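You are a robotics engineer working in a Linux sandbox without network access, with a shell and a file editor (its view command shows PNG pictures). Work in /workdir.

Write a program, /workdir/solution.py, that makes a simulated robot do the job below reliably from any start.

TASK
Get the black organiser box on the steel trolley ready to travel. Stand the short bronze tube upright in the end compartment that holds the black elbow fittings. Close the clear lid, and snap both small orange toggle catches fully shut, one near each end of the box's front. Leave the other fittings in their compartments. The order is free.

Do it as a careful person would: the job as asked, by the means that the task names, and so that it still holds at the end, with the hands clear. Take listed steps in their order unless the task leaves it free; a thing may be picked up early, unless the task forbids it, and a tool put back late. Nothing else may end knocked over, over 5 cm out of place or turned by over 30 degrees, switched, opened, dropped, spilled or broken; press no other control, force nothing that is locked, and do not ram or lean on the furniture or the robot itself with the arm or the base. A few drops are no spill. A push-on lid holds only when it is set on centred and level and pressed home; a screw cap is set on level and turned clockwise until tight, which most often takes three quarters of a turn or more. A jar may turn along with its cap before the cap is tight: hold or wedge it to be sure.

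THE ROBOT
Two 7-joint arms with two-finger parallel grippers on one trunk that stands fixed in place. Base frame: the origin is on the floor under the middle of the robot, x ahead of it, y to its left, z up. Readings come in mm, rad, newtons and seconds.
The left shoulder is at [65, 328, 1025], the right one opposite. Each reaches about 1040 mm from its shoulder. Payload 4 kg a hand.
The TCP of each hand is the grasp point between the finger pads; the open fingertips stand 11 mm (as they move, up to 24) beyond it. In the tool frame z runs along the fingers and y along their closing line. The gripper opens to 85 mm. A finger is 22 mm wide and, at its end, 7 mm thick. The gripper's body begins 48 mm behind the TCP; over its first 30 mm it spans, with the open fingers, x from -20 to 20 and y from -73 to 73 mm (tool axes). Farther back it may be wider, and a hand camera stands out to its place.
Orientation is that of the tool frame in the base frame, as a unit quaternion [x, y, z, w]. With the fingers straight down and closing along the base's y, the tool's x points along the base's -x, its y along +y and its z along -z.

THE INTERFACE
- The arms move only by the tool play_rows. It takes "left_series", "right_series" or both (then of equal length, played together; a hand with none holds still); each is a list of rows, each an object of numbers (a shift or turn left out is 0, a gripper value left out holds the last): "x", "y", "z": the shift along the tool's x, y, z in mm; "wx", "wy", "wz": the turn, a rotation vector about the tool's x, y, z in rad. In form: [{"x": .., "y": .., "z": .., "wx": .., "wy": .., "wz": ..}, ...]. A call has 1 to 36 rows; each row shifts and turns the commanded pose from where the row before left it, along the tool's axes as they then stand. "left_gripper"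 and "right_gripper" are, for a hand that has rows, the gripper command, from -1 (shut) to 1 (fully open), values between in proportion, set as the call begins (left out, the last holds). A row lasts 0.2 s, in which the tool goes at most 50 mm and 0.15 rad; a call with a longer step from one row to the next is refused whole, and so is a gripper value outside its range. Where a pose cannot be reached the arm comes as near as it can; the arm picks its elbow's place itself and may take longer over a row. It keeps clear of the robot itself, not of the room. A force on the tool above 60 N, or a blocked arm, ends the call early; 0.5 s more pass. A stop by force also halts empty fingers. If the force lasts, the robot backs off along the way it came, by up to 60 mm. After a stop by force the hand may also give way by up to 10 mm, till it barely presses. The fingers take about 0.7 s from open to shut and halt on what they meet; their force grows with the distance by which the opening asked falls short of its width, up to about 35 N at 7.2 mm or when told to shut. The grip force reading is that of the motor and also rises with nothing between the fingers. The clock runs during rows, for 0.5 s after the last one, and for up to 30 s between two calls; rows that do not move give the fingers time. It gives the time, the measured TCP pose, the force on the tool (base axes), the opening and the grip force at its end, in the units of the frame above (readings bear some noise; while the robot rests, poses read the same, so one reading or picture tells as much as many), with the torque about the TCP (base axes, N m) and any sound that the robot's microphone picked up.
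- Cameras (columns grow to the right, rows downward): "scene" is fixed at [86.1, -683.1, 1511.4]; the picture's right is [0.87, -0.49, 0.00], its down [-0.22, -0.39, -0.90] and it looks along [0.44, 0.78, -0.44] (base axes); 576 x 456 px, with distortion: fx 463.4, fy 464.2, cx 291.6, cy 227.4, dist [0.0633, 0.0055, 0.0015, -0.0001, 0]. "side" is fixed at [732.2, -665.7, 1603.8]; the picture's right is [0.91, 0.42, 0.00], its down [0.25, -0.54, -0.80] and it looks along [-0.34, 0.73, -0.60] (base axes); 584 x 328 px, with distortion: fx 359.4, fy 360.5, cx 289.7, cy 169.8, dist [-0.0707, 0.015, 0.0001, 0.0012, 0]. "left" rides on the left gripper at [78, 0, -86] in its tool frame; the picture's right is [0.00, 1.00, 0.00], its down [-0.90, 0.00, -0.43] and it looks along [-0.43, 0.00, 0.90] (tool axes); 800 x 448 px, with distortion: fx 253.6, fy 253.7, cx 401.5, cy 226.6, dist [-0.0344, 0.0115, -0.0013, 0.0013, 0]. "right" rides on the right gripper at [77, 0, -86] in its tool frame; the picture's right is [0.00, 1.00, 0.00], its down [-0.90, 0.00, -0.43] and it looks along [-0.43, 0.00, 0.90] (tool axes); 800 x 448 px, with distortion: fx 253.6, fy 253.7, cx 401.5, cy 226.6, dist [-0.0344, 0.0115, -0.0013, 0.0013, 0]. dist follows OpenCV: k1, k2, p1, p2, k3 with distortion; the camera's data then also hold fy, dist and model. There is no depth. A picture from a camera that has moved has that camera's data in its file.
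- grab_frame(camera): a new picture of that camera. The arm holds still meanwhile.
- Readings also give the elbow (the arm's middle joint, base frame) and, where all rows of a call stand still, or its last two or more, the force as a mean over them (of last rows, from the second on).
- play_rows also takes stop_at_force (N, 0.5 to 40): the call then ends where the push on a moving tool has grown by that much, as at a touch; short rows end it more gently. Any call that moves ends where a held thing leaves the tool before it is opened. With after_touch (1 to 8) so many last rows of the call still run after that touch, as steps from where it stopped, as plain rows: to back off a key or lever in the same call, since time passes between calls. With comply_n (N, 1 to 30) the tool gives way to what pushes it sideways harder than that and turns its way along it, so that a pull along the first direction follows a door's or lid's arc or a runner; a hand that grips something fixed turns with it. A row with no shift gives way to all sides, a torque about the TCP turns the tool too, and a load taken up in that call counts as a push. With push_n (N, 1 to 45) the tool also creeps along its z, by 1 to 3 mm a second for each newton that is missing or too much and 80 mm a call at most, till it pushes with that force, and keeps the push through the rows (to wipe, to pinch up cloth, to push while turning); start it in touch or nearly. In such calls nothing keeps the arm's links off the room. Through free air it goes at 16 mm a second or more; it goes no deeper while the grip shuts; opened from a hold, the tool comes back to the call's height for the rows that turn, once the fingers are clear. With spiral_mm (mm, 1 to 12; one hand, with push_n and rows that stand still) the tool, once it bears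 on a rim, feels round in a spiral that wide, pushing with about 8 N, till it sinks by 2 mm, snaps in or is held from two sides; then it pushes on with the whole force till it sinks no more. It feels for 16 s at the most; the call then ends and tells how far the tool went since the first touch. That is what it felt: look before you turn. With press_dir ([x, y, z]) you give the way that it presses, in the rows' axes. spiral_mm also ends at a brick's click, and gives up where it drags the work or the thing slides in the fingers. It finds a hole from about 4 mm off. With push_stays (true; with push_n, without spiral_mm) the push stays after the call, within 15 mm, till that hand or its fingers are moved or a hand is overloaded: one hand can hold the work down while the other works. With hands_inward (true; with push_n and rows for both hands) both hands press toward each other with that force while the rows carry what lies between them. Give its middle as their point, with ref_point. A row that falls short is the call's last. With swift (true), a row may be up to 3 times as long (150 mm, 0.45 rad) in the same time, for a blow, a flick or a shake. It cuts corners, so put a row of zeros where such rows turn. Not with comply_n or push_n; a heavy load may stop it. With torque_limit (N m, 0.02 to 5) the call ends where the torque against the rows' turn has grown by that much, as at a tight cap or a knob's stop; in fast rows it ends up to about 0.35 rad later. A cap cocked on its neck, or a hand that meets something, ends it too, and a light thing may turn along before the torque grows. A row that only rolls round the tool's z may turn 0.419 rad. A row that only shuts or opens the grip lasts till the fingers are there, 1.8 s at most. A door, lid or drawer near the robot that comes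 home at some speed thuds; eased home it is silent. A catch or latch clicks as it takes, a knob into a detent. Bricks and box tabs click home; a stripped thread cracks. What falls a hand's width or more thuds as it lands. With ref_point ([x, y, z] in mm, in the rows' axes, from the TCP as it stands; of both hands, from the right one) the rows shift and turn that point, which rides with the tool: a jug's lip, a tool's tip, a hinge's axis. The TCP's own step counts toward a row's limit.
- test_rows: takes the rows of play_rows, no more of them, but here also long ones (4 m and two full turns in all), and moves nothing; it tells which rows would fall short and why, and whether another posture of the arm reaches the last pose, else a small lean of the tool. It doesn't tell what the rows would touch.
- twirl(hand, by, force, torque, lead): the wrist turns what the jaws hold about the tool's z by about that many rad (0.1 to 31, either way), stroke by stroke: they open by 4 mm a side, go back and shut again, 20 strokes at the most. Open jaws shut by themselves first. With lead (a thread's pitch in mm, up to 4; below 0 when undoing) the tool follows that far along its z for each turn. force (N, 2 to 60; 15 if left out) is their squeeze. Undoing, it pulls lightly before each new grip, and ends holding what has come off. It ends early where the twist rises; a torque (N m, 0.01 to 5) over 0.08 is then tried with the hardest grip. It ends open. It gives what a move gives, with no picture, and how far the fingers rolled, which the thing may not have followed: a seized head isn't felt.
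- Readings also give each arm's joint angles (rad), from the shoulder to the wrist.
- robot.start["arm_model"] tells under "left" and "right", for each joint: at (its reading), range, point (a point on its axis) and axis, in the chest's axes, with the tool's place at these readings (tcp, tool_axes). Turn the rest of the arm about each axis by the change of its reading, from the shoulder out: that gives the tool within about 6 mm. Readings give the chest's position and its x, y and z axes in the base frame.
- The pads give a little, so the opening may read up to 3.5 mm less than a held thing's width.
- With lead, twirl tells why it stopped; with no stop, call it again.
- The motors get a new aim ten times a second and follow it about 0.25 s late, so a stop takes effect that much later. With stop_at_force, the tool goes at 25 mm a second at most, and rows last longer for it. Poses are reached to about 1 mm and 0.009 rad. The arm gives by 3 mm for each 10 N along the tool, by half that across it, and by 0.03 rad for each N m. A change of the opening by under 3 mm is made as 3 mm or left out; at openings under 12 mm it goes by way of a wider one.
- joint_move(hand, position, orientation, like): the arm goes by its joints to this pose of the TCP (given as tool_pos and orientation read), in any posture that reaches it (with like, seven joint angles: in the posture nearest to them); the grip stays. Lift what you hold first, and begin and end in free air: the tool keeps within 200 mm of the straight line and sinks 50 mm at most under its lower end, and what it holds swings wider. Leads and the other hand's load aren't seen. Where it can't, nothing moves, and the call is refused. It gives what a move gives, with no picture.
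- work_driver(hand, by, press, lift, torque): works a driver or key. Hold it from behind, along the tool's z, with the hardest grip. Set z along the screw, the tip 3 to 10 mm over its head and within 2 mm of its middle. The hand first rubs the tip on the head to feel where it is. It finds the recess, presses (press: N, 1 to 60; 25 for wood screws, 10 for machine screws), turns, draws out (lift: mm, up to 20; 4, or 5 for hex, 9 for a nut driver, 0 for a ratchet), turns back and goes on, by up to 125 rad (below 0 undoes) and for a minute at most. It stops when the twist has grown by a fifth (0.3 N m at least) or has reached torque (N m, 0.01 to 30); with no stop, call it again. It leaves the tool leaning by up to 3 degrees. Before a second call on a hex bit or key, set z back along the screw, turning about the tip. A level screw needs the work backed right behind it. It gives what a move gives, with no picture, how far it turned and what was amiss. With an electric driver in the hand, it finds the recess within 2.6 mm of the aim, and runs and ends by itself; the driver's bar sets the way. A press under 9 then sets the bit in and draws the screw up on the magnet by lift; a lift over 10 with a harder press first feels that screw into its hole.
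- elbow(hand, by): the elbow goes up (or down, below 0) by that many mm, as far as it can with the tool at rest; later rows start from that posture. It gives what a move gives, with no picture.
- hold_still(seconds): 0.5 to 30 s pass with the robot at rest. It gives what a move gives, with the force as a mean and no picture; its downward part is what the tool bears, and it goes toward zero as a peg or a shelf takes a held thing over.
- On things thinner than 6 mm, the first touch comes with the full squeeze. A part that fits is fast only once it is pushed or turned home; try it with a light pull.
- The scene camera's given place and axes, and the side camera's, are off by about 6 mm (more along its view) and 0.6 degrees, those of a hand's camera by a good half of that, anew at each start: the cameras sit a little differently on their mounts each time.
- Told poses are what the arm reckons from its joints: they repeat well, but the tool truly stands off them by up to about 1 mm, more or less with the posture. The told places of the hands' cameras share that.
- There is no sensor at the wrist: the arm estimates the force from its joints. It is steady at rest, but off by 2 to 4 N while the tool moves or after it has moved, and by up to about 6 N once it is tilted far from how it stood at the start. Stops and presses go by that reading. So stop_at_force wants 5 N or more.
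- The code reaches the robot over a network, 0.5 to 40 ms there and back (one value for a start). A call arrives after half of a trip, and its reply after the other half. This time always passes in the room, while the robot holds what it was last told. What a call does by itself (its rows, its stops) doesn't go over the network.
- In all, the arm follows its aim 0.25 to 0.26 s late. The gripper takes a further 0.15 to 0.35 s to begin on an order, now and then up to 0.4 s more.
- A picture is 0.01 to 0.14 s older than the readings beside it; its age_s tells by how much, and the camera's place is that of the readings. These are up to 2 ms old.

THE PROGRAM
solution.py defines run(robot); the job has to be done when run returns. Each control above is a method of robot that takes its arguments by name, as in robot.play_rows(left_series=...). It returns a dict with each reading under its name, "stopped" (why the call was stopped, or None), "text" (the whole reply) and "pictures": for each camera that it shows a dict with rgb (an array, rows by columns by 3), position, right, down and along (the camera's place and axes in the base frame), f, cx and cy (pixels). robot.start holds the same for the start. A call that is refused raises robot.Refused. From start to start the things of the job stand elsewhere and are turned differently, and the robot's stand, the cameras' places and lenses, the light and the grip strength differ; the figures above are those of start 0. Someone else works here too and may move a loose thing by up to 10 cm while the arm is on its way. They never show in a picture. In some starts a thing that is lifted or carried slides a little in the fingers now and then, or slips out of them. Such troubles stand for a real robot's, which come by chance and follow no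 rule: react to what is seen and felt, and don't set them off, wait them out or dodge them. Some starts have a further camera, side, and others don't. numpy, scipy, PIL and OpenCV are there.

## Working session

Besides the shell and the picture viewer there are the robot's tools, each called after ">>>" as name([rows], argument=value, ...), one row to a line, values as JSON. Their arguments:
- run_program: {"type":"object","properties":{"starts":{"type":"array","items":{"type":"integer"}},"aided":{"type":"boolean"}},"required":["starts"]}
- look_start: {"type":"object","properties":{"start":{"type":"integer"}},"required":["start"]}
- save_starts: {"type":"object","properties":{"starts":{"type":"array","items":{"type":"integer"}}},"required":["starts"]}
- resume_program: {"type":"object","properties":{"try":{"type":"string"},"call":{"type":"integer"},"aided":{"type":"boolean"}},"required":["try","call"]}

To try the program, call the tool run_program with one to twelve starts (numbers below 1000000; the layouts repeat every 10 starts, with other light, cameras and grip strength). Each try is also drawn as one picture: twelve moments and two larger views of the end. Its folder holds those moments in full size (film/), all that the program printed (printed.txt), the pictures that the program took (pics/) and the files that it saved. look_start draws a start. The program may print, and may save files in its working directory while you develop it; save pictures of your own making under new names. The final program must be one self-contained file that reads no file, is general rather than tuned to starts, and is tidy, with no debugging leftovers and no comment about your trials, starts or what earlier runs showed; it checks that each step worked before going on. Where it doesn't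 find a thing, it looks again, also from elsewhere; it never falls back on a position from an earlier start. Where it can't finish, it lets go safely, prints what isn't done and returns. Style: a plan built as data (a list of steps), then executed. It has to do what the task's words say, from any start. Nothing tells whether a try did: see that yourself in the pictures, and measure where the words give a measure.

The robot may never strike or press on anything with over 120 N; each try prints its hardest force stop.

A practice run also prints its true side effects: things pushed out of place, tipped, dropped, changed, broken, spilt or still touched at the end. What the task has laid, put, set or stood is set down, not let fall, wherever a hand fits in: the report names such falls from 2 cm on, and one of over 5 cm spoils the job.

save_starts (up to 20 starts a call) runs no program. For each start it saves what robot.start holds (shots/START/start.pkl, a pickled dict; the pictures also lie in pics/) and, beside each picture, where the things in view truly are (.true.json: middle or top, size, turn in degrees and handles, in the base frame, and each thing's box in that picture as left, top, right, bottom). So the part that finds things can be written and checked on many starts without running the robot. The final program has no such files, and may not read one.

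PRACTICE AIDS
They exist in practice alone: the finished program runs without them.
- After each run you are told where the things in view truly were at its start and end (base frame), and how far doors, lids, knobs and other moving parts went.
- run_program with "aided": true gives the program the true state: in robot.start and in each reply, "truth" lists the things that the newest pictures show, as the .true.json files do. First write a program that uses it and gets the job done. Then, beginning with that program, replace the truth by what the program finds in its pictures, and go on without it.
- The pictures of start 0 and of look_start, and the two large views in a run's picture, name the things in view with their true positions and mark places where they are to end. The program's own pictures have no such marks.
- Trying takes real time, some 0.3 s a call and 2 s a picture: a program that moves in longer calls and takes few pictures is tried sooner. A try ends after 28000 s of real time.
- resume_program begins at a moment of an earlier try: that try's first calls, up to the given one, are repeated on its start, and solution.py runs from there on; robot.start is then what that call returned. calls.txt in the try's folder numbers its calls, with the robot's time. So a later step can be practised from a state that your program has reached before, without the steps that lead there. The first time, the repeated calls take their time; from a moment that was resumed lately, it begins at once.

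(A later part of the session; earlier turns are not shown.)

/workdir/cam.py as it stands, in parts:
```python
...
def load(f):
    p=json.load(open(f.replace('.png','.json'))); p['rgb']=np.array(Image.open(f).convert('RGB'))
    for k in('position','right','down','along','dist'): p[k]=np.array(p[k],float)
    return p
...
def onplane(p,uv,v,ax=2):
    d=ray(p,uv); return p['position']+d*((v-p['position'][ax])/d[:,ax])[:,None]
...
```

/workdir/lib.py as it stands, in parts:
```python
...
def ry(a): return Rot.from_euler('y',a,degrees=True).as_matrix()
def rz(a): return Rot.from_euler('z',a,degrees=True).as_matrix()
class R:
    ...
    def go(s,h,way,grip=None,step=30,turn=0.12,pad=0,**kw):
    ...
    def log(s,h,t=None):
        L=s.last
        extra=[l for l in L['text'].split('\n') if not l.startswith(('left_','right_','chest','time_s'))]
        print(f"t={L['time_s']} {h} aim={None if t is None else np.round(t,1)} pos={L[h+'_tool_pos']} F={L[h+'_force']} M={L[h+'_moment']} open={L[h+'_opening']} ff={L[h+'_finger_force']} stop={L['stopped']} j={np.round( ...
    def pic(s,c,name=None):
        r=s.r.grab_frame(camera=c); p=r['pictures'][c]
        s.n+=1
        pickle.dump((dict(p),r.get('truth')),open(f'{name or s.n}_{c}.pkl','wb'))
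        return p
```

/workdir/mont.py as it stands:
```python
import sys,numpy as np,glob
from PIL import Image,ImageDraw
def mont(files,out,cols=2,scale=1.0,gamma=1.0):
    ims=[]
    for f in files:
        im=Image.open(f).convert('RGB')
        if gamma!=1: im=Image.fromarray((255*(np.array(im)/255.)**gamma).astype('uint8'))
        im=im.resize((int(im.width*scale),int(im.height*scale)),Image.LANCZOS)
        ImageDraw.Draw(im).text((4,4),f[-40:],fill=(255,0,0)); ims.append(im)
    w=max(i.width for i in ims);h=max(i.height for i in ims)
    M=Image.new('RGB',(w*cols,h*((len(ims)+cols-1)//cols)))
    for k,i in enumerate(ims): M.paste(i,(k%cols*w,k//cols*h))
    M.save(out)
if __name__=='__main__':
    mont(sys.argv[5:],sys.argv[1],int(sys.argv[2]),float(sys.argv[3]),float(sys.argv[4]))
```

View /workdir/pics/a.png

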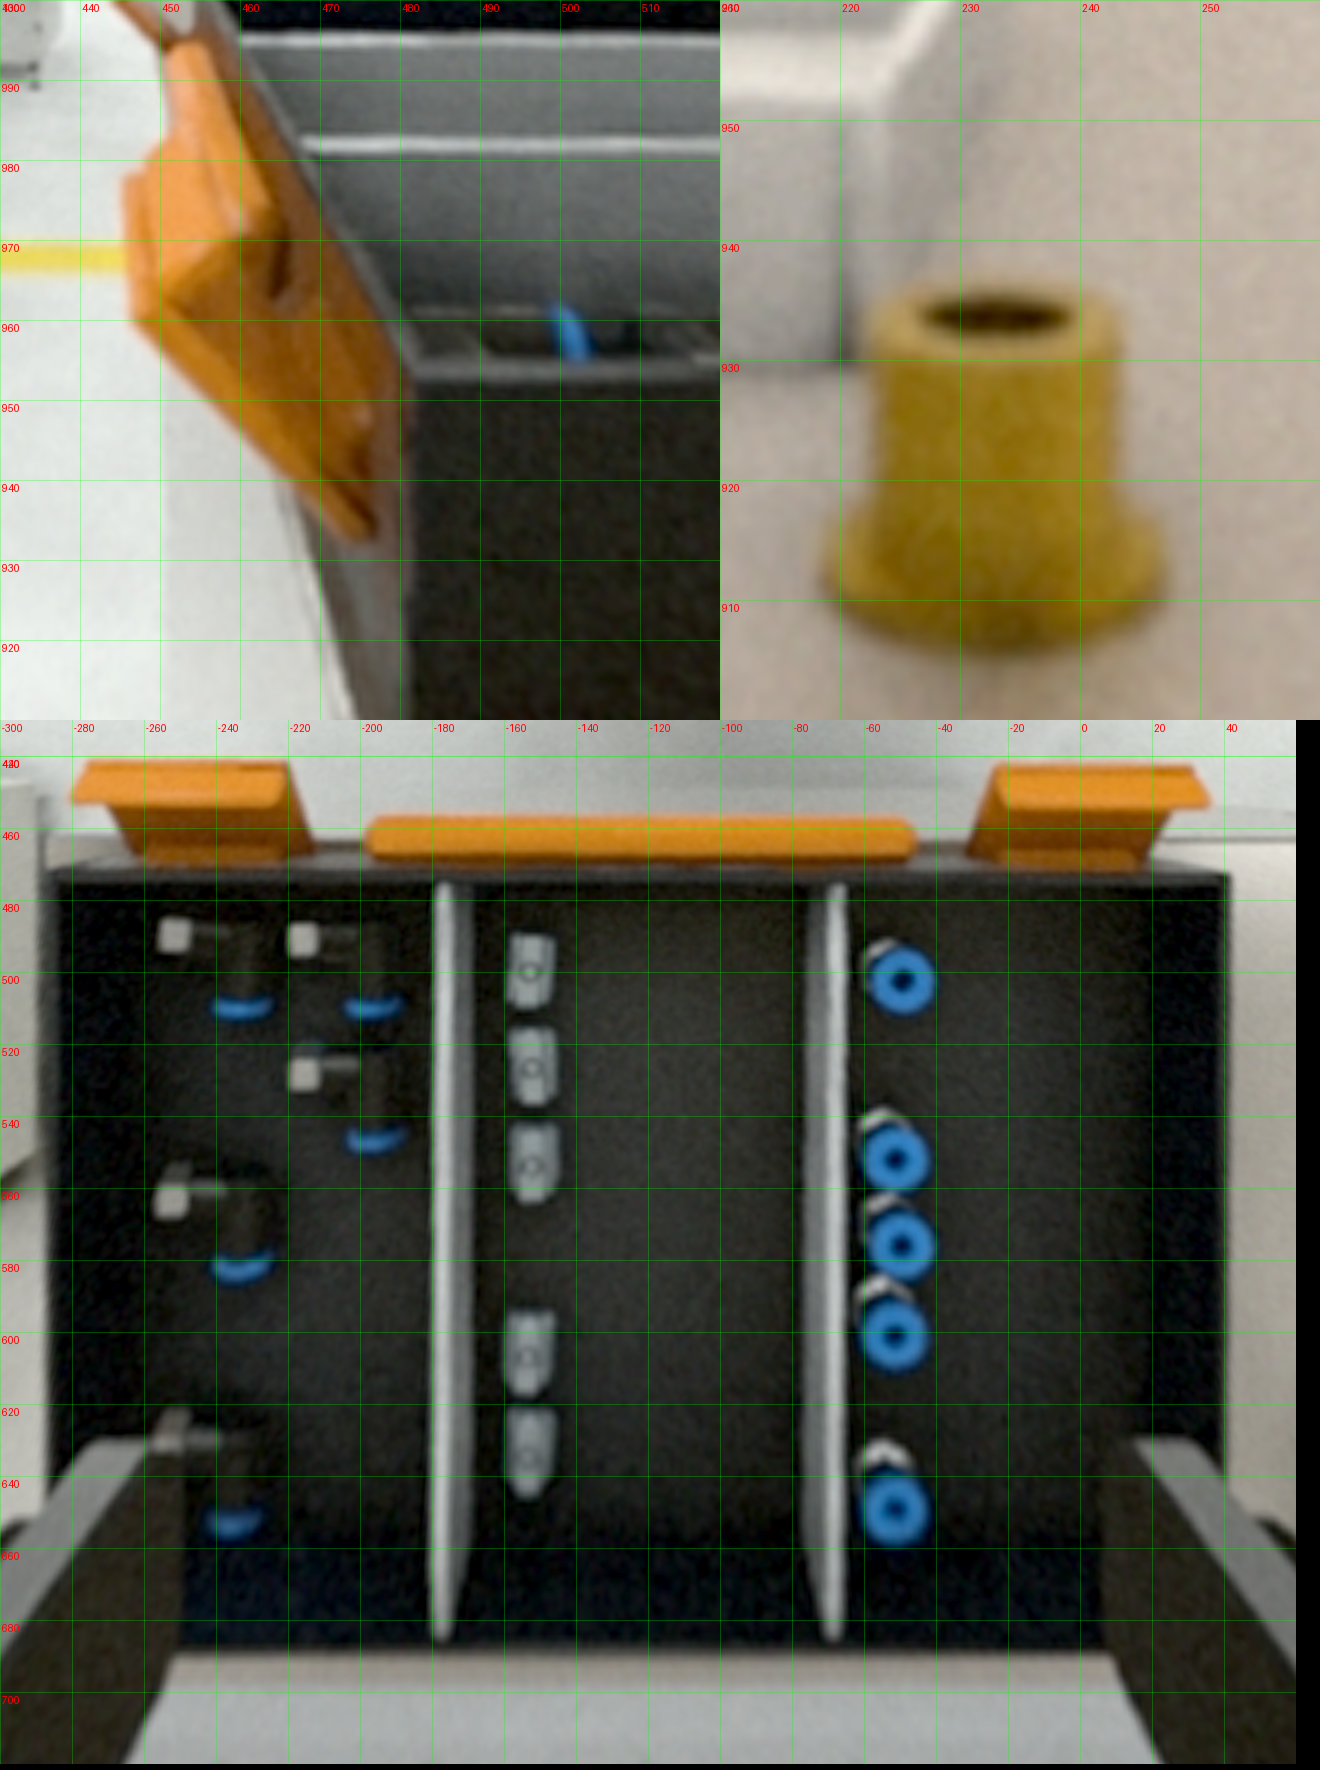

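```bash
cd /workdir; python3 -c "
from cam import *
np.set_printoptions(precision=0,suppress=True)
P='runs/002_start0/pics/'
p=load(P+'019_right.png')
print('cabinet floor',onplane(p,[(248,106),(270,210)],0),'rail foot',onplane(p,[(176,71),(182,100)],0))
print('wall foot',onplane(p,[(285,218)],0))
print('trolley corner',onplane(p,[(278,78)],920))
p=load(P+'003_left.png')
print('trolley',onplane(p,[(511,34),(462,370)],920))
print('tray',onplane(p,[(258,261),(387,252),(402,370)],945),onplane(p,[(274,243),(381,240)],920))
p=load('shots/0/pics/000_right.png')
print('cyl',onplane(p,[(200,45)],0))
for s in range(10):
  import pickle
  d=pickle.load(open(f'shots/{s}/start.pkl','rb'))
  print(s,[(c,p['rgb'].shape,p['f'],np.round(p['position']),p['dist'][:2].tolist()) for c,p in d['pictures'].items() if c in('right','left')], np.round(d['right_joint angles'],2))
"
cat > kin.py <<'E'
import numpy as np,pickle
from scipy.spatial.transform import Rotation as Rot
class Arm:
    def __init__(s,m):
        s.q0=np.array(m['at']); s.lim=np.array(m['range']); s.pt=np.array(m['point'])+[0,0,1025]; s.ax=np.array(m['axis']); s.ax/=np.linalg.norm(s.ax,axis=1)[:,None]
        s.tcp=np.array(m['tcp'])+[0,0,1025]; s.T=np.array(m['tool_axes']).T
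    def fk(s,q):
        R=np.eye(3);t=np.zeros(3);P=[];A=[]
        Rs=Rot.from_rotvec(s.ax*(q-s.q0)[:,None]).as_matrix()
        for i in range(7):
            P.append(R@s.pt[i]+t);A.append(R@s.ax[i])
            t=t+R@(s.pt[i]-Rs[i]@s.pt[i]);R=R@Rs[i]
        return R@s.tcp+t,R@s.T,np.array(P),np.array(A)
    def ik(s,p,M,q,margin=0.1):
        q=np.array(q,float)
        for i in range(80):
            x,R,P,A=s.fk(q)
            e=np.r_[(p-x)/300,Rot.from_matrix(M@R.T).as_rotvec()]
            if np.abs(e).max()<1e-3: return q
            J=np.vstack([np.cross(A,x-P).T/300,A.T])
            d=J.T@np.linalg.solve(J@J.T+1e-3*np.eye(6),e)
            q=np.clip(q+d*min(1,0.3/np.abs(d).max()),s.lim[:,0]+margin,s.lim[:,1]-margin)
        return None
E
```

```text
cabinet floor [[ 476. -852.    0.]
 [ 923. -858.    0.]] rail foot [[  352. -1102.     0.]
 [  452. -1116.     0.]]
wall foot [[ 964. -794.    0.]]
trolley corner [[ 466. -311.  920.]]
trolley [[469. 313. 920.]
 [830. 317. 920.]]
tray [[643. 105. 945.]
 [633. 223. 945.]
 [794. 237. 945.]] [[638. 110. 920.]
 [635. 216. 920.]]
cyl [[   67. -1157.     0.]]
0 [('right', (448, 800, 3), 253.6, array([ 297., -336., 1215.]), [-0.0344, 0.0115]), ('left', (448, 800, 3), 253.6, array([ 295.,  335., 1215.]), [-0.0344, 0.0115])] [-2. -0. -1.  2. -0.  2. -3.]
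1 [('right', (448, 800, 3), 253.6, array([ 297., -335., 1215.]), [-0.0344, 0.0115]), ('left', (448, 800, 3), 253.6, array([ 297.,  334., 1215.]), [-0.0344, 0.0115])] [ 2. -0.  1.  2.  0.  2.  3.]
2 [('right', (448, 800, 3), 253.6, array([ 296., -335., 1216.]), [-0.0344, 0.0115]), ('left', (448, 800, 3), 253.6, array([ 297.,  337., 1216.]), [-0.0344, 0.0115])] [-2. -0. -1.  2. -0.  2. -3.]
3 [('right', (448, 800, 3), 253.6, array([ 297., -335., 1216.]), [-0.0344, 0.0115]), ('left', (448, 800, 3), 253.6, array([ 296.,  336., 1216.]), [-0.0344, 0.0115])] [ 1. -0.  1.  2.  0.  2.  3.]
4 [('right', (448, 800, 3), 253.6, array([ 297., -336., 1216.]), [-0.0344, 0.0115]), ('left', (448, 800, 3), 253.6, array([ 296.,  335., 1216.]), [-0.0344, 0.0115])] [ 1. -0.  1.  2.  0.  2.  3.]
5 [('right', (448, 800, 3), 253.6, array([ 296., -336., 1215.]), [-0.0344, 0.0115]), ('left', (448, 800, 3), 253.6, array([ 297.,  336., 1216.]), [-0.0344, 0.0115])] [-2. -0. -1.  2. -0.  2. -3.]
6 [('right', (448, 800, 3), 253.6, array([ 297., -335., 1215.]), [-0.0344, 0.0115]), ('left', (448, 800, 3), 253.6, array([ 297.,  334., 1216.]), [-0.0344, 0.0115])] [-2. -0. -1.  2. -0.  2. -3.]
7 [('right', (448, 800, 3), 253.6, array([ 297., -336., 1216.]), [-0.0344, 0.0115]), ('left', (448, 800, 3), 253.6, array([ 297.,  334., 1216.]), [-0.0344, 0.0115])] [-2. -0. -1.  2. -0.  2. -3.]
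8 [('right', (448, 800, 3), 253.6, array([ 297., -335., 1216.]), [-0.0344, 0.0115]), ('left', (448, 800, 3), 253.6, array([ 298.,  334., 1216.]), [-0.0344, 0.0115])] [ 1. -0.  1.  2.  0.  2.  3.]
9 [('right', (448, 800, 3), 253.6, array([ 296., -336., 1216.]), [-0.0344, 0.0115]), ('left', (448, 800, 3), 253.6, array([ 296.,  335., 1216.]), [-0.0344, 0.0115])] [-2. -0. -1.  2. -0.  2. -3.]
```

```bash
cd /workdir; python3 -c "
import pickle,numpy as np
np.set_printoptions(precision=2,suppress=True,linewidth=200)
for s in range(20):
  d=pickle.load(open(f'shots/{s}/start.pkl','rb'))
  print(s,np.array(d['right_joint angles']),d['right_elbow'],np.array(d['left_joint angles']),d['left_elbow'], np.array(d['arm_model']['right']['point'][1]))
"
```

```text
0 [-1.87 -0.3  -1.41  1.57 -0.3   1.62 -2.69] [88.9, -202.1, 1424.9] [ 1.88 -0.56  1.18  1.62  0.52  1.73  2.47] [135.2, 534.1, 1384.7] [  54.9 -328.4    0. ]
1 [ 1.83 -0.49  1.22  1.62  0.46  1.69  2.55] [118.1, -514.1, 1399.0] [ 1.98 -0.66  1.1   1.62  0.6   1.81  2.33] [167.8, 560.1, 1360.9] [  65.2 -328.6    0. ]
2 [-1.88 -0.31 -1.39  1.57 -0.31  1.63 -2.67] [90.9, -198.1, 1422.9] [-1.89 -0.34 -1.37  1.57 -0.33  1.64 -2.63] [96.1, 189.1, 1420.1] [  54.9 -328.4    0. ]
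3 [ 1.41 -0.13  1.29  1.62  0.12  1.55  3.02] [61.9, -379.1, 1443.2] [ 1.81 -0.47  1.23  1.62  0.45  1.68  2.58] [113.0, 507.9, 1403.0] [  65.3 -330.9    0. ]
4 [ 1.41 -0.13  1.29  1.62  0.12  1.55  3.02] [62.3, -379.0, 1443.0] [-1.89 -0.34 -1.37  1.57 -0.34  1.64 -2.63] [97.0, 186.9, 1419.0] [  65.3 -330.9    0. ]
5 [-1.89 -0.33 -1.38  1.57 -0.32  1.63 -2.65] [94.2, -193.0, 1420.9] [-1.92 -0.38 -1.33  1.57 -0.37  1.66 -2.58] [104.9, 172.9, 1413.1] [  54.9 -328.3    0. ]
6 [-1.88 -0.31 -1.4   1.57 -0.31  1.62 -2.67] [90.8, -197.9, 1422.9] [-1.86 -0.27 -1.44  1.57 -0.27  1.61 -2.73] [83.0, 213.9, 1428.9] [  54.9 -328.4    0. ]
7 [-1.91 -0.37 -1.35  1.57 -0.36  1.65 -2.6 ] [102.0, -178.0, 1414.9] [-1.9  -0.35 -1.36  1.57 -0.35  1.65 -2.62] [99.0, 184.1, 1418.0] [  54.9 -328.2    0. ]
8 [ 1.41 -0.13  1.29  1.62  0.12  1.55  3.02] [62.1, -378.9, 1443.1] [-1.89 -0.34 -1.37  1.57 -0.34  1.64 -2.63] [97.1, 186.9, 1419.1] [  65.3 -330.9    0. ]
9 [-1.9  -0.37 -1.34  1.57 -0.36  1.65 -2.59] [101.2, -179.2, 1415.2] [-1.9  -0.36 -1.35  1.57 -0.36  1.65 -2.6 ] [101.0, 180.0, 1416.1] [  54.9 -328.3    0. ]
10 [-1.89 -0.33 -1.38  1.57 -0.33  1.63 -2.65] [94.0, -192.2, 1421.0] [-1.92 -0.38 -1.33  1.57 -0.37  1.66 -2.58] [105.1, 173.1, 1413.0] [  54.9 -328.3    0. ]
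11 [-1.88 -0.31 -1.4   1.57 -0.31  1.63 -2.67] [90.9, -198.0, 1422.9] [-1.89 -0.33 -1.39  1.57 -0.32  1.63 -2.65] [92.8, 193.0, 1420.9] [  54.9 -328.4    0. ]
12 [ 1.41 -0.13  1.29  1.62  0.12  1.55  3.02] [62.0, -379.2, 1443.0] [ 1.81 -0.47  1.23  1.62  0.45  1.68  2.58] [113.0, 508.1, 1403.1] [  65.3 -330.9    0. ]
13 [-1.91 -0.37 -1.35  1.57 -0.36  1.65 -2.6 ] [102.2, -178.0, 1414.9] [-1.9  -0.36 -1.35  1.57 -0.36  1.66 -2.6 ] [101.1, 179.1, 1415.9] [  54.9 -328.2    0. ]
14 [ 1.82 -0.49  1.22  1.62  0.46  1.69  2.55] [117.0, -514.1, 1398.9] [-1.22  0.45 -1.78  1.57  0.44  1.66  2.61] [108.2, 499.9, 1406.9] [  65.2 -328.7    0. ]
15 [-1.88 -0.31 -1.4   1.57 -0.31  1.63 -2.67] [91.0, -198.1, 1423.0] [-1.89 -0.34 -1.38  1.57 -0.33  1.64 -2.64] [95.9, 189.1, 1419.9] [  54.9 -328.4    0. ]
16 [-1.91 -0.37 -1.35  1.57 -0.36  1.65 -2.6 ] [102.0, -178.0, 1415.0] [-1.9  -0.36 -1.35  1.57 -0.36  1.65 -2.6 ] [101.1, 179.9, 1416.0] [  54.9 -328.2    0. ]
17 [ 1.41 -0.13  1.29  1.62  0.13  1.55  3.03] [62.2, -379.0, 1443.0] [-1.89 -0.34 -1.37  1.57 -0.34  1.64 -2.63] [97.0, 187.0, 1419.0] [  65.3 -330.9    0. ]
18 [ 1.41 -0.13  1.29  1.62  0.12  1.55  3.02] [62.0, -379.0, 1443.0] [-1.89 -0.34 -1.37  1.57 -0.34  1.64 -2.63] [96.9, 187.0, 1419.1] [  65.3 -330.9    0. ]
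19 [-1.89 -0.33 -1.38  1.57 -0.32  1.63 -2.65] [94.0, -192.2, 1421.0] [-1.86 -0.25 -1.46  1.57 -0.25  1.6  -2.74] [81.0, 220.1, 1430.9] [  54.9 -328.3    0. ]
```

```bash
cd /workdir; python3 -c "
from kin import *
from lib import *
np.set_printoptions(precision=2,suppress=True,linewidth=200)
d=pickle.load(open('shots/0/start.pkl','rb'))
FL=np.diag([1.,-1,-1])
for h in('right','left'):
  a=Arm(d['arm_model'][h]); sg=1 if h=='left' else -1
  for q in ([0,0.2,0,1.4,0,1.3,0],[0,0.2,0,1.4,0,1.3,1.57],[0,0.2,0,1.4,0,1.3,-1.57]):
    x,R,P,A=a.fk(np.array(q)); print(h,q,x,R[:,0],R[:,2],P[3])
"
```

```text
right [0, 0.2, 0, 1.4, 0, 1.3, 0] [ 531.98 -328.71 1127.76] [ 0.97 -0.    0.24] [ 0.24  0.   -0.97] [ 143.68 -335.43 1437.37]
right [0, 0.2, 0, 1.4, 0, 1.3, 1.57] [ 531.95 -328.66 1127.75] [0. 1. 0.] [ 0.24  0.   -0.97] [ 143.68 -335.43 1437.37]
right [0, 0.2, 0, 1.4, 0, 1.3, -1.57] [ 531.93 -328.74 1127.75] [ 0. -1.  0.] [ 0.24  0.   -0.97] [ 143.68 -335.43 1437.37]
left [0, 0.2, 0, 1.4, 0, 1.3, 0] [ 532.01  328.68 1127.63] [0.97 0.   0.24] [ 0.24 -0.   -0.97] [ 143.67  335.37 1437.3 ]
left [0, 0.2, 0, 1.4, 0, 1.3, 1.57] [ 531.97  328.61 1127.62] [ 0. -1.  0.] [ 0.24 -0.   -0.97] [ 143.67  335.37 1437.3 ]
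left [0, 0.2, 0, 1.4, 0, 1.3, -1.57] [ 531.94  328.72 1127.62] [0. 1. 0.] [ 0.24 -0.   -0.97] [ 143.67  335.37 1437.3 ]
```

```bash
cd /workdir; cat >> lib.py <<'E'
FL=np.diag([1.,-1,-1])
def tool(yaw,tilt): return rz(yaw)@ry(-tilt)@FL
def tipl(w): return 11+np.sqrt(57.5**2-(37-(85.4-w)/2)**2)-44
def g(w): return float(np.clip(w/42.5-1,-1,1))
def show(r,c='side'):
    x=r.r.grab_frame(camera=c)
    print('   truth',[(t['name'][:14],t.get('now',t.get('centre')),t.get('yaw'),t.get('tilt')) for t in x['truth'] if 'organiser' in t['name'] and 'compart' not in t['name'] or 'bush' in t['name']])
E
cat > exp2.py <<'E'
def run(robot):
    r=R(robot)
    T={t['name']:t for t in (r.truth['things'] if isinstance(r.truth,dict) else r.truth)}
    for h,y in(('right',-335),('left',335)):
        r.last=robot.joint_move(hand=h,position=[400,y,1130],orientation=Rot.from_matrix(tool(0,20)).as_quat().tolist(),like=[0,0,0,1.7,0,1.1,0]); r.log(h)
    c=T['organiser box front compartment']; B=rz(c['yaw']); yaw=c['yaw']
    O=np.array(c['top'])+B@[0,110,-4]
    W=lambda *p:O+B@np.array(p,float)
    b=np.array(T['bronze bush']['centre']); b[2]=920
    r.go('left',[([300,480,1130],tool(20,0))])
    r.go('right',[(W(-150,0,210),tool(yaw,30))]); r.pic('right')
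    r.go('right',[(W(-120,-80,160),tool(yaw+35,20))]); r.pic('right')
    r.go('right',[(W(-120,80,160),tool(yaw-35,20))]); r.pic('right')
    r.go('right',[(W(-170,0,130),tool(yaw,55))]); r.pic('right')
    M=tool(45,30); d=M[:,2]; f=rz(45)[:,0]
    tip=b+3*f+[0,0,11.5]
    r.go('right',[(W(-150,100,160),M),(tip-d*24.3+[0,0,90],M)],grip=g(50)); r.pic('right')
    r.go('right',[(tip-d*24.3+[0,0,30],M)]); r.pic('right')
    r.go('right',[(tip-d*24.3,M)],step=8); r.pic('right')
    r.go('right',[],grip=-1,pad=1); r.pic('right')
    r.go('right',[(tip-d*24.3+[0,0,70],M)],step=15); r.pic('right')
    N=tool(yaw,30); tip=W(41,-98,15.5)-N[:,2]*24.3
    r.go('right',[(W(-20,150,110),tool(20,30)),(W(0,-98,110),N),(tip+[0,0,55],N)]); r.pic('right')
    r.go('right',[(tip+[0,0,10],N)],step=10); r.pic('right')
    r.go('right',[(tip+[0,0,-3],N)],step=1.5,stop_at_force=6); r.pic('right')
    r.go('right',[],grip=g(29),pad=2); r.pic('right')
    r.go('right',[(tip+[0,0,60],N),(W(-100,-98,150),N)],step=15); r.pic('right'); show(r)
    def lid(a,rho,n): 
        a=np.radians(a); return W(112-rho*np.cos(a)+n*np.sin(a),0,46+rho*np.sin(a)+n*np.cos(a))
    N=tool(yaw,35); d=N[:,2]*24.3
    r.go('right',[(W(-80,0,300)-d,N)],grip=-1); r.pic('right')
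    r.go('right',[(lid(75,260,40)-d,N),(lid(75,200,40)-d,N)]); r.pic('right'); show(r)
    a0=75
    for a in (65,55,45,35,25,15,8,4):
        r.go('right',[(lid(x,200,22)-d,N) for x in np.linspace(a0,a,5)[1:]],step=10); show(r); a0=a
    r.go('right',[(lid(0,200,5)-d,N)],step=2,stop_at_force=10); show(r); r.pic('right')
    r.go('right',[(W(-150,0,160),tool(yaw,30))]); r.pic('right'); show(r)
E
cat lib.py exp2.py > solution.py
```

```text
(no output)
```

>>> run_program(starts=[0], aided=true)

```text
start 0: the program ran to its end; ended at 70 s after 59 calls; force stops 0; side effects: none; picture: runs/003_start0/film.png
truly, at the start (base frame, mm): bronze bush middle [595.0, 235.0, 931.0], turned 154.0 degrees; organiser box front compartment top [586.0, -230.0, 924.0], turned 0.0 degrees; organiser box lid middle [675.0, -120.0, 1076.0], turned to 75.0 degrees (shut 0.0, open 100.0); near organiser catch middle [459.0, -245.0, 957.0], turned to 45.0 degrees (shut 0.0, open 70.0); far organiser catch middle [459.0, 5.0, 957.0], turned to 45.0 degrees (shut 0.0, open 70.0); six millimetre elbow fitting middle [507.0, -249.0, 932.0], turned -4.0 degrees; six millimetre elbow fitting middle [508.0, -210.0, 932.0], turned 0.0 degrees; six millimetre elbow fitting middle [548.0, -209.0, 932.0], turned 1.0 degrees; six millimetre elbow fitting middle [587.0, -249.0, 932.0], turned 0.0 degrees; slot nut middle [511.0, -154.0, 928.0], turned -5.0 degrees; slot nut middle [541.0, -153.0, 928.0], turned 4.0 degrees; slot nut middle [571.0, -153.0, 928.0], turned 0.0 degrees; organiser box middle [579.0, -120.0, 942.0], turned 0.0 degrees; six millimetre elbow fitting middle [663.0, -251.0, 932.0], turned -2.0 degrees; slot nut middle [630.0, -154.0, 928.0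], turned -3.0 degrees; six millimetre push-in fitting middle [509.0, -44.0, 938.0], turned 2.0 degrees
truly, at the end (base frame, mm): bronze bush middle [625.0, -218.0, 935.0], turned 116.0 degrees; organiser box front compartment top [586.0, -230.0, 924.0], turned 0.0 degrees; organiser box lid middle [586.0, -120.0, 973.0], turned to -0.0 degrees (shut 0.0, open 100.0); near organiser catch middle [459.0, -245.0, 957.0], turned to 45.1 degrees (shut 0.0, open 70.0); far organiser catch middle [459.0, 5.0, 957.0], turned to 45.1 degrees (shut 0.0, open 70.0); slot nut middle [511.0, -154.0, 928.0], turned -5.0 degrees; six millimetre push-in fitting middle [509.0, -44.0, 938.0], turned 2.0 degrees; slot nut middle [541.0, -153.0, 928.0], turned 4.0 degrees; six millimetre push-in fitting middle [561.0, -46.0, 938.0], turned 1.0 degrees; organiser box middle [579.0, -120.0, 942.0], turned 0.0 degrees; slot nut middle [571.0, -153.0, 928.0], turned 0.0 degrees; six millimetre elbow fitting middle [507.0, -249.0, 932.0], turned -4.0 degrees; six millimetre push-in fitting middle [586.0, -44.0, 938.0], turned -2.0 degrees; six millimetre push-in fitting middle [612.0, -46.0, 938.0], turned -1.0 degrees; six millimetre elbow fitting middle [587.0, -249.0, 932.0], turned 0.0 degrees; slot nut middle [630.0, -154.0, 928.0], turned -3.0 degrees
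truly, parts that move: organiser box lid turns from 0 (shut) to 100 (open) degrees: 75 at the start, -0 to 75 on the way, -0 at the end; near organiser catch turns from 0 (shut) to 70 (open) degrees: 45 at the start, 45 to 45.1 on the way, 45.1 at the end; far organiser catch turns from 0 (shut) to 70 (open) degrees: 45 at the start, 45 to 45.1 on the way, 45.1 at the end
ool's z of: [3.142, -4.014]", 'heard: thud']
   truth [('bronze bush', [625.0, -218.0, 935.0], 116.0, 0), ('organiser box ', -0.0, None, None), ('near organiser', 45.1, None, None), ('far organiser ', 45.1, None, None), ('organiser box', [579.0, -120.0, 942.0], 0.0, 0)]
t=64.9 right aim=[ 489.1 -120.  1035.5] pos=[489.5, -120.6, 1035.3] F=[-0.9, 2.6, 1.6] M=[-0.36, 0.0, -0.47] open=0.0 ff=28.1 stop=None j=[1.09, 0.12, 0.46, 1.96, 0.52, 0.62, -1.0] ["right joints allow a turn about the tool's z of: [3.142, -4.189]"]
   truth [('bronze bush', [625.0, -218.0, 935.0], 116.0, 0), ('organiser box ', -0.0, None, None), ('near organiser', 45.1, None, None), ('far organiser ', 45.1, None, None), ('organiser box', [579.0, -120.0, 942.0], 0.0, 0)]
t=66.3 right aim=[ 486.1 -120.  1021.8] pos=[486.0, -120.2, 1022.8] F=[-1.8, 2.7, 1.5] M=[-0.22, -0.01, -0.42] open=0.0 ff=28.4 stop=None j=[1.16, 0.14, 0.53, 1.99, 0.52, 0.6, -1.03] ["right joints allow a turn about the tool's z of: [3.142, -4.189]"]
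   truth [('bronze bush', [625.0, -218.0, 935.0], 116.0, 0), ('organiser box ', -0.0, None, None), ('near organiser', 45.1, None, None), ('far organiser ', 45.1, None, None), ('organiser box', [579.0, -120.0, 942.0], 0.0, 0)]
t=69.2 right aim=[ 484.1 -120.   990.9] pos=[485.6, -119.2, 1006.2] F=[-2.0, 2.9, 2.6] M=[-0.2, -0.04, -0.46] open=0.0 ff=28.0 stop=stopped in row 12 (right hand): the force on the tool changed by as much as was asked; the commanded pose now lies on the row's line, as far along as the tool got j=[1.17, 0.17, 0.54, 2.04, 0.57, 0.53, -1.09] ["right joints allow a turn about the tool's z of: [3.316, -4.363]", "stopped in row 12 (right hand): the force on the tool changed by as much as was asked; the commanded pose now lies on the row's line, as far along as the tool got"]
   truth [('bronze bush', [625.0, -218.0, 935.0], 116.0, 0), ('organiser box ', -0.0, None, None), ('near organiser', 45.1, None, None), ('far organiser ', 45.1, None, None), ('organiser box', [579.0, -120.0, 942.0], 0.0, 0)]
t=70.4 right aim=[ 436. -120. 1080.] pos=[435.9, -120.6, 1080.4] F=[-1.3, 1.6, 0.1] M=[-0.12, -0.07, -0.46] open=0.0 ff=28.2 stop=None j=[1.2, 0.0, 0.46, 1.88, 0.44, 0.9, -0.96] ["right joints allow a turn about the tool's z of: [2.094, -4.014]"]
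   truth [('bronze bush', [625.0, -218.0, 935.0], 116.0, 0), ('organiser box ', -0.0, None, None), ('near organiser', 45.1, None, None), ('far organiser ', 45.1, None, None), ('organiser box', [579.0, -120.0, 942.0], 0.0, 0)]
```

```bash
cd /workdir; cat > pr.sh <<'E'
sed -e 's/"\(right\|left\) joints allow[^"]*"//; s/ M=\[[^]]*\]//; s/stopped in row \([0-9]*\) [^j]*j=/row\1 j=/; s/"stopped in row.*"//; s/organiser//g; s/, None, None//g' $1/printed.txt | cut -c1-${2:-230}
E
sh pr.sh runs/003_start0; ls runs/003_start0/pics | grep png | tr '\n' ' '
```

```text
t=8.6 right aim=None pos=[400.4, -335.1, 1130.0] F=[0.2, 0.6, 1.6] open=85.2 ff=0.0 stop=None j=[-0.1, -0.19, -0.05, 1.82, -0.03, 1.17, 0.05] []
t=16.2 left aim=None pos=[399.8, 335.6, 1130.2] F=[-0.6, 1.1, 1.2] open=85.2 ff=0.0 stop=None j=[-0.06, -0.19, -0.02, 1.81, -0.02, 1.17, 0.04] []
t=18.1 left aim=[ 300  480 1130] pos=[299.6, 479.0, 1129.6] F=[0.9, -0.2, 1.8] open=85.2 ff=0.1 stop=None j=[-0.26, -0.09, 0.28, 1.67, 0.02, 1.56, 0.18] []
t=20.2 right aim=[ 436. -120. 1130.] pos=[434.6, -118.7, 1129.2] F=[1.2, 3.3, 0.3] open=85.2 ff=0.0 stop=None j=[0.12, 0.01, -0.64, 1.72, 0.42, 1.06, -0.89] []
t=22.2 right aim=[ 466. -200. 1080.] pos=[465.9, -201.5, 1078.9] F=[-0.8, 2.3, 0.8] open=85.2 ff=0.1 stop=None j=[-0.14, 0.06, -0.36, 1.75, -0.13, 1.01, 0.44] []
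t=25.1 right aim=[ 466.  -40. 1080.] pos=[465.6, -39.3, 1080.7] F=[-0.4, 0.4, 1.2] open=85.2 ff=0.1 stop=None j=[0.8, 0.4, -0.04, 1.31, 0.37, 1.4, -1.51] []
t=27.2 right aim=[ 416. -120. 1050.] pos=[415.5, -119.9, 1050.4] F=[-0.8, 2.4, 1.2] open=85.2 ff=0.0 stop=None j=[1.01, 0.02, -0.1, 2.32, 1.36, 0.85, -2.11] []
t=32.3 right aim=[ 588.5  228.5 1042.5] pos=[591.8, 227.8, 1041.5] F=[0.6, 3.6, -0.6] open=50.4 ff=0.1 stop=None j=[0.88, 0.8, 0.19, 0.79, -0.15, 1.03, 0.03] []
t=33.2 right aim=[588.5 228.5 982.5] pos=[587.8, 228.7, 982.2] F=[-1.4, 2.7, 0.2] open=50.4 ff=0.0 stop=None j=[0.89, 0.81, 0.17, 0.96, -0.15, 0.85, 0.05] []
t=34.6 right aim=[588.5 228.5 952.5] pos=[588.8, 228.3, 952.6] F=[-0.4, 1.1, 1.7] open=50.4 ff=0.1 stop=None j=[0.89, 0.84, 0.16, 1.02, -0.15, 0.78, 0.06] []
t=35.9 right aim=None pos=[588.7, 228.4, 952.6] F=[-0.5, 1.9, 2.3] open=24.0 ff=34.6 stop=None j=[0.89, 0.83, 0.16, 1.02, -0.15, 0.78, 0.06] []
t=37.5 right aim=[ 588.5  228.5 1022.5] pos=[589.0, 227.7, 1022.9] F=[-0.7, 3.5, -1.3] open=24.0 ff=35.1 stop=None j=[0.88, 0.8, 0.17, 0.87, -0.14, 0.96, 0.04] []
t=41.6 right aim=[ 614.8 -218.  1011.5] pos=[614.7, -217.6, 1009.2] F=[-0.8, 3.8, 0.4] open=24.0 ff=34.6 stop=None j=[0.65, 0.35, 0.52, 1.73, -0.13, 0.59, -0.12] []
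t=43.1 right aim=[ 614.8 -218.   966.5] pos=[614.7, -218.4, 966.5] F=[-0.6, 2.6, 1.9] open=24.0 ff=34.8 stop=None j=[0.61, 0.4, 0.47, 1.81, -0.17, 0.46, -0.09] []
t=45.5 right aim=[ 614.8 -218.   953.5] pos=[615.3, -217.8, 956.7] F=[-2.4, 2.4, 6.9] open=24.0 ff=34.4 stop=None j=[0.61, 0.42, 0.46, 1.82, -0.17, 0.43, -0.08] []
t=47.3 right aim=None pos=[615.1, -217.9, 956.7] F=[-0.8, 2.7, 2.1] open=28.8 ff=0.1 stop=None j=[0.61, 0.42, 0.46, 1.83, -0.17, 0.43, -0.08] []
t=50.6 right aim=[ 486. -218. 1070.] pos=[486.2, -217.9, 1067.4] F=[0.7, 1.4, -0.2] open=28.8 ff=0.0 stop=None j=[0.92, -0.02, 0.53, 1.95, 0.3, 0.74, -0.56] []
   truth [('bronze bush', [625.0, -218.0, 935.0], 116.0, 0), (' box ', 75.0), ('near ', 45.0), ('far  ', 45.0), (' box', [579.0, -120.0, 942.0], 0.0, 0)]
t=52.7 right aim=[ 492.1 -120.  1239.9] pos=[492.5, -118.6, 1238.9] F=[1.4, 2.1, 0.7] open=0.0 ff=28.1 stop=None j=[1.03, 0.04, 0.36, 1.38, 0.38, 1.25, -0.72] []
t=55.0 right aim=[ 670.9 -120.  1189.4] pos=[670.5, -120.3, 1189.5] F=[-0.7, 2.5, 0.9] open=0.0 ff=28.5 stop=None j=[0.71, 0.42, 0.47, 1.07, -0.0, 1.11, -0.33] []
   truth [('bronze bush', [625.0, -218.0, 935.0], 116.0, 0), (' box ', 75.0), ('near ', 45.0), ('far  ', 45.0), (' box', [579.0, -120.0, 942.0], 0.0, 0)]
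t=56.8 right aim=[ 619.5 -120.  1176.5] pos=[619.4, -119.7, 1176.5] F=[-0.3, 2.8, 2.5] open=0.0 ff=28.0 stop=None j=[0.83, 0.3, 0.49, 1.28, 0.1, 1.02, -0.44] []
   truth [('bronze bush', [625.0, -218.0, 935.0], 116.0, 0), (' box ', 62.9), ('near ', 45.0), ('far  ', 45.0), (' box', [579.0, -120.0, 942.0], 0.0, 0)]
t=58.1 right aim=[ 587.4 -120.  1162.4] pos=[586.7, -119.8, 1162.0] F=[-0.8, 1.6, 1.9] open=0.0 ff=28.3 stop=None j=[0.91, 0.23, 0.49, 1.42, 0.18, 0.97, -0.52] []
   truth [('bronze bush', [625.0, -218.0, 935.0], 116.0, 0), (' box ', 53.9), ('near ', 45.0), ('far  ', 45.0), (' box', [579.0, -120.0, 942.0], 0.0, 0)]
t=59.4 right aim=[ 558.2 -120.  1142.9] pos=[559.2, -119.5, 1143.4] F=[-1.2, 3.4, 1.1] open=0.0 ff=28.0 stop=None j=[0.97, 0.18, 0.48, 1.54, 0.26, 0.92, -0.62] []
   truth [('bronze bush', [625.0, -218.0, 935.0], 116.0, 0), (' box ', 44.3), ('near ', 45.0), ('far  ', 45.0), (' box', [579.0, -120.0, 942.0], 0.0, 0)]
t=60.8 right aim=[ 532.9 -120.  1118.6] pos=[532.8, -120.3, 1118.7] F=[0.3, 2.8, 1.5] open=0.0 ff=28.3 stop=None j=[1.02, 0.13, 0.48, 1.67, 0.34, 0.85, -0.73] []
   truth [('bronze bush', [625.0, -218.0, 935.0], 116.0, 0), (' box ', 34.2), ('near ', 45.0), ('far  ', 45.0), (' box', [579.0, -120.0, 942.0], 0.0, 0)]
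t=62.1 right aim=[ 512.1 -120.  1090.4] pos=[511.6, -119.7, 1090.0] F=[-0.4, 2.5, 2.0] open=0.0 ff=27.8 stop=None j=[1.06, 0.11, 0.46, 1.8, 0.41, 0.77, -0.83] []
   truth [('bronze bush', [625.0, -218.0, 935.0], 116.0, 0), (' box ', 24.1), ('near ', 45.1), ('far  ', 45.1), (' box', [579.0, -120.0, 942.0], 0.0, 0)]
t=63.6 right aim=[ 496.6 -120.  1058.9] pos=[496.4, -120.2, 1058.2] F=[-1.4, 0.5, 2.0] open=0.0 ff=28.1 stop=None j=[1.09, 0.11, 0.46, 1.9, 0.5, 0.69, -0.97] [, 'heard: thud']
   truth [('bronze bush', [625.0, -218.0, 935.0], 116.0, 0), (' box ', -0.0), ('near ', 45.1), ('far  ', 45.1), (' box', [579.0, -120.0, 942.0], 0.0, 0)]
t=64.9 right aim=[ 489.1 -120.  1035.5] pos=[489.5, -120.6, 1035.3] F=[-0.9, 2.6, 1.6] open=0.0 ff=28.1 stop=None j=[1.09, 0.12, 0.46, 1.96, 0.52, 0.62, -1.0] []
   truth [('bronze bush', [625.0, -218.0, 935.0], 116.0, 0), (' box ', -0.0), ('near ', 45.1), ('far  ', 45.1), (' box', [579.0, -120.0, 942.0], 0.0, 0)]
t=66.3 right aim=[ 486.1 -120.  1021.8] pos=[486.0, -120.2, 1022.8] F=[-1.8, 2.7, 1.5] open=0.0 ff=28.4 stop=None j=[1.16, 0.14, 0.53, 1.99, 0.52, 0.6, -1.03] []
   truth [('bronze bush', [625.0, -218.0, 935.0], 116.0, 0), (' box ', -0.0), ('near ', 45.1), ('far  ', 45.1), (' box', [579.0, -120.0, 942.0], 0.0, 0)]
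t=69.2 right aim=[ 484.1 -120.   990.9] pos=[485.6, -119.2, 1006.2] F=[-2.0, 2.9, 2.6] open=0.0 ff=28.0 stop=row12 j=[1.17, 0.17, 0.54, 2.04, 0.57, 0.53, -1.09] [, ]
   truth [('bronze bush', [625.0, -218.0, 935.0], 116.0, 0), (' box ', -0.0), ('near ', 45.1), ('far  ', 45.1), (' box', [579.0, -120.0, 942.0], 0.0, 0)]
t=70.4 right aim=[ 436. -120. 1080.] pos=[435.9, -120.6, 1080.4] F=[-1.3, 1.6, 0.1] open=0.0 ff=28.2 stop=None j=[1.2, 0.0, 0.46, 1.88, 0.44, 0.9, -0.96] []
   truth [('bronze bush', [625.0, -218.0, 935.0], 116.0, 0), (' box ', -0.0), ('near ', 45.1), ('far  ', 45.1), (' box', [579.0, -120.0, 942.0], 0.0, 0)]
000_left.png 000_right.png 000_scene.png 000_side.png 007_right.png 010_right.png 012_right.png 014_right.png 017_right.png 019_right.png 021_right.png 023_right.png 026_right.png 028_right.png 031_right.png 033_right.png 035_right.png 038_right.png 039_side.png 041_right.png 043_right.png 044_side.png 047_side.png 049_side.png 051_side.png 053_side.png 056_side.png 058_side.png 060_side.png 062_side.png 065_side.png 066_right.png 068_right.png 069_side.png 
```

```bash
cd /workdir; P=runs/003_start0/pics; python3 mont.py pics/a.png 2 1 0.7 $P/{007,010,012,014,017,021,023,026}_right.png; python3 mont.py pics/b.png 2 1 0.7 $P/{031,033,035,038,041,043,066,068}_right.png
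```

```text
(no output)
```

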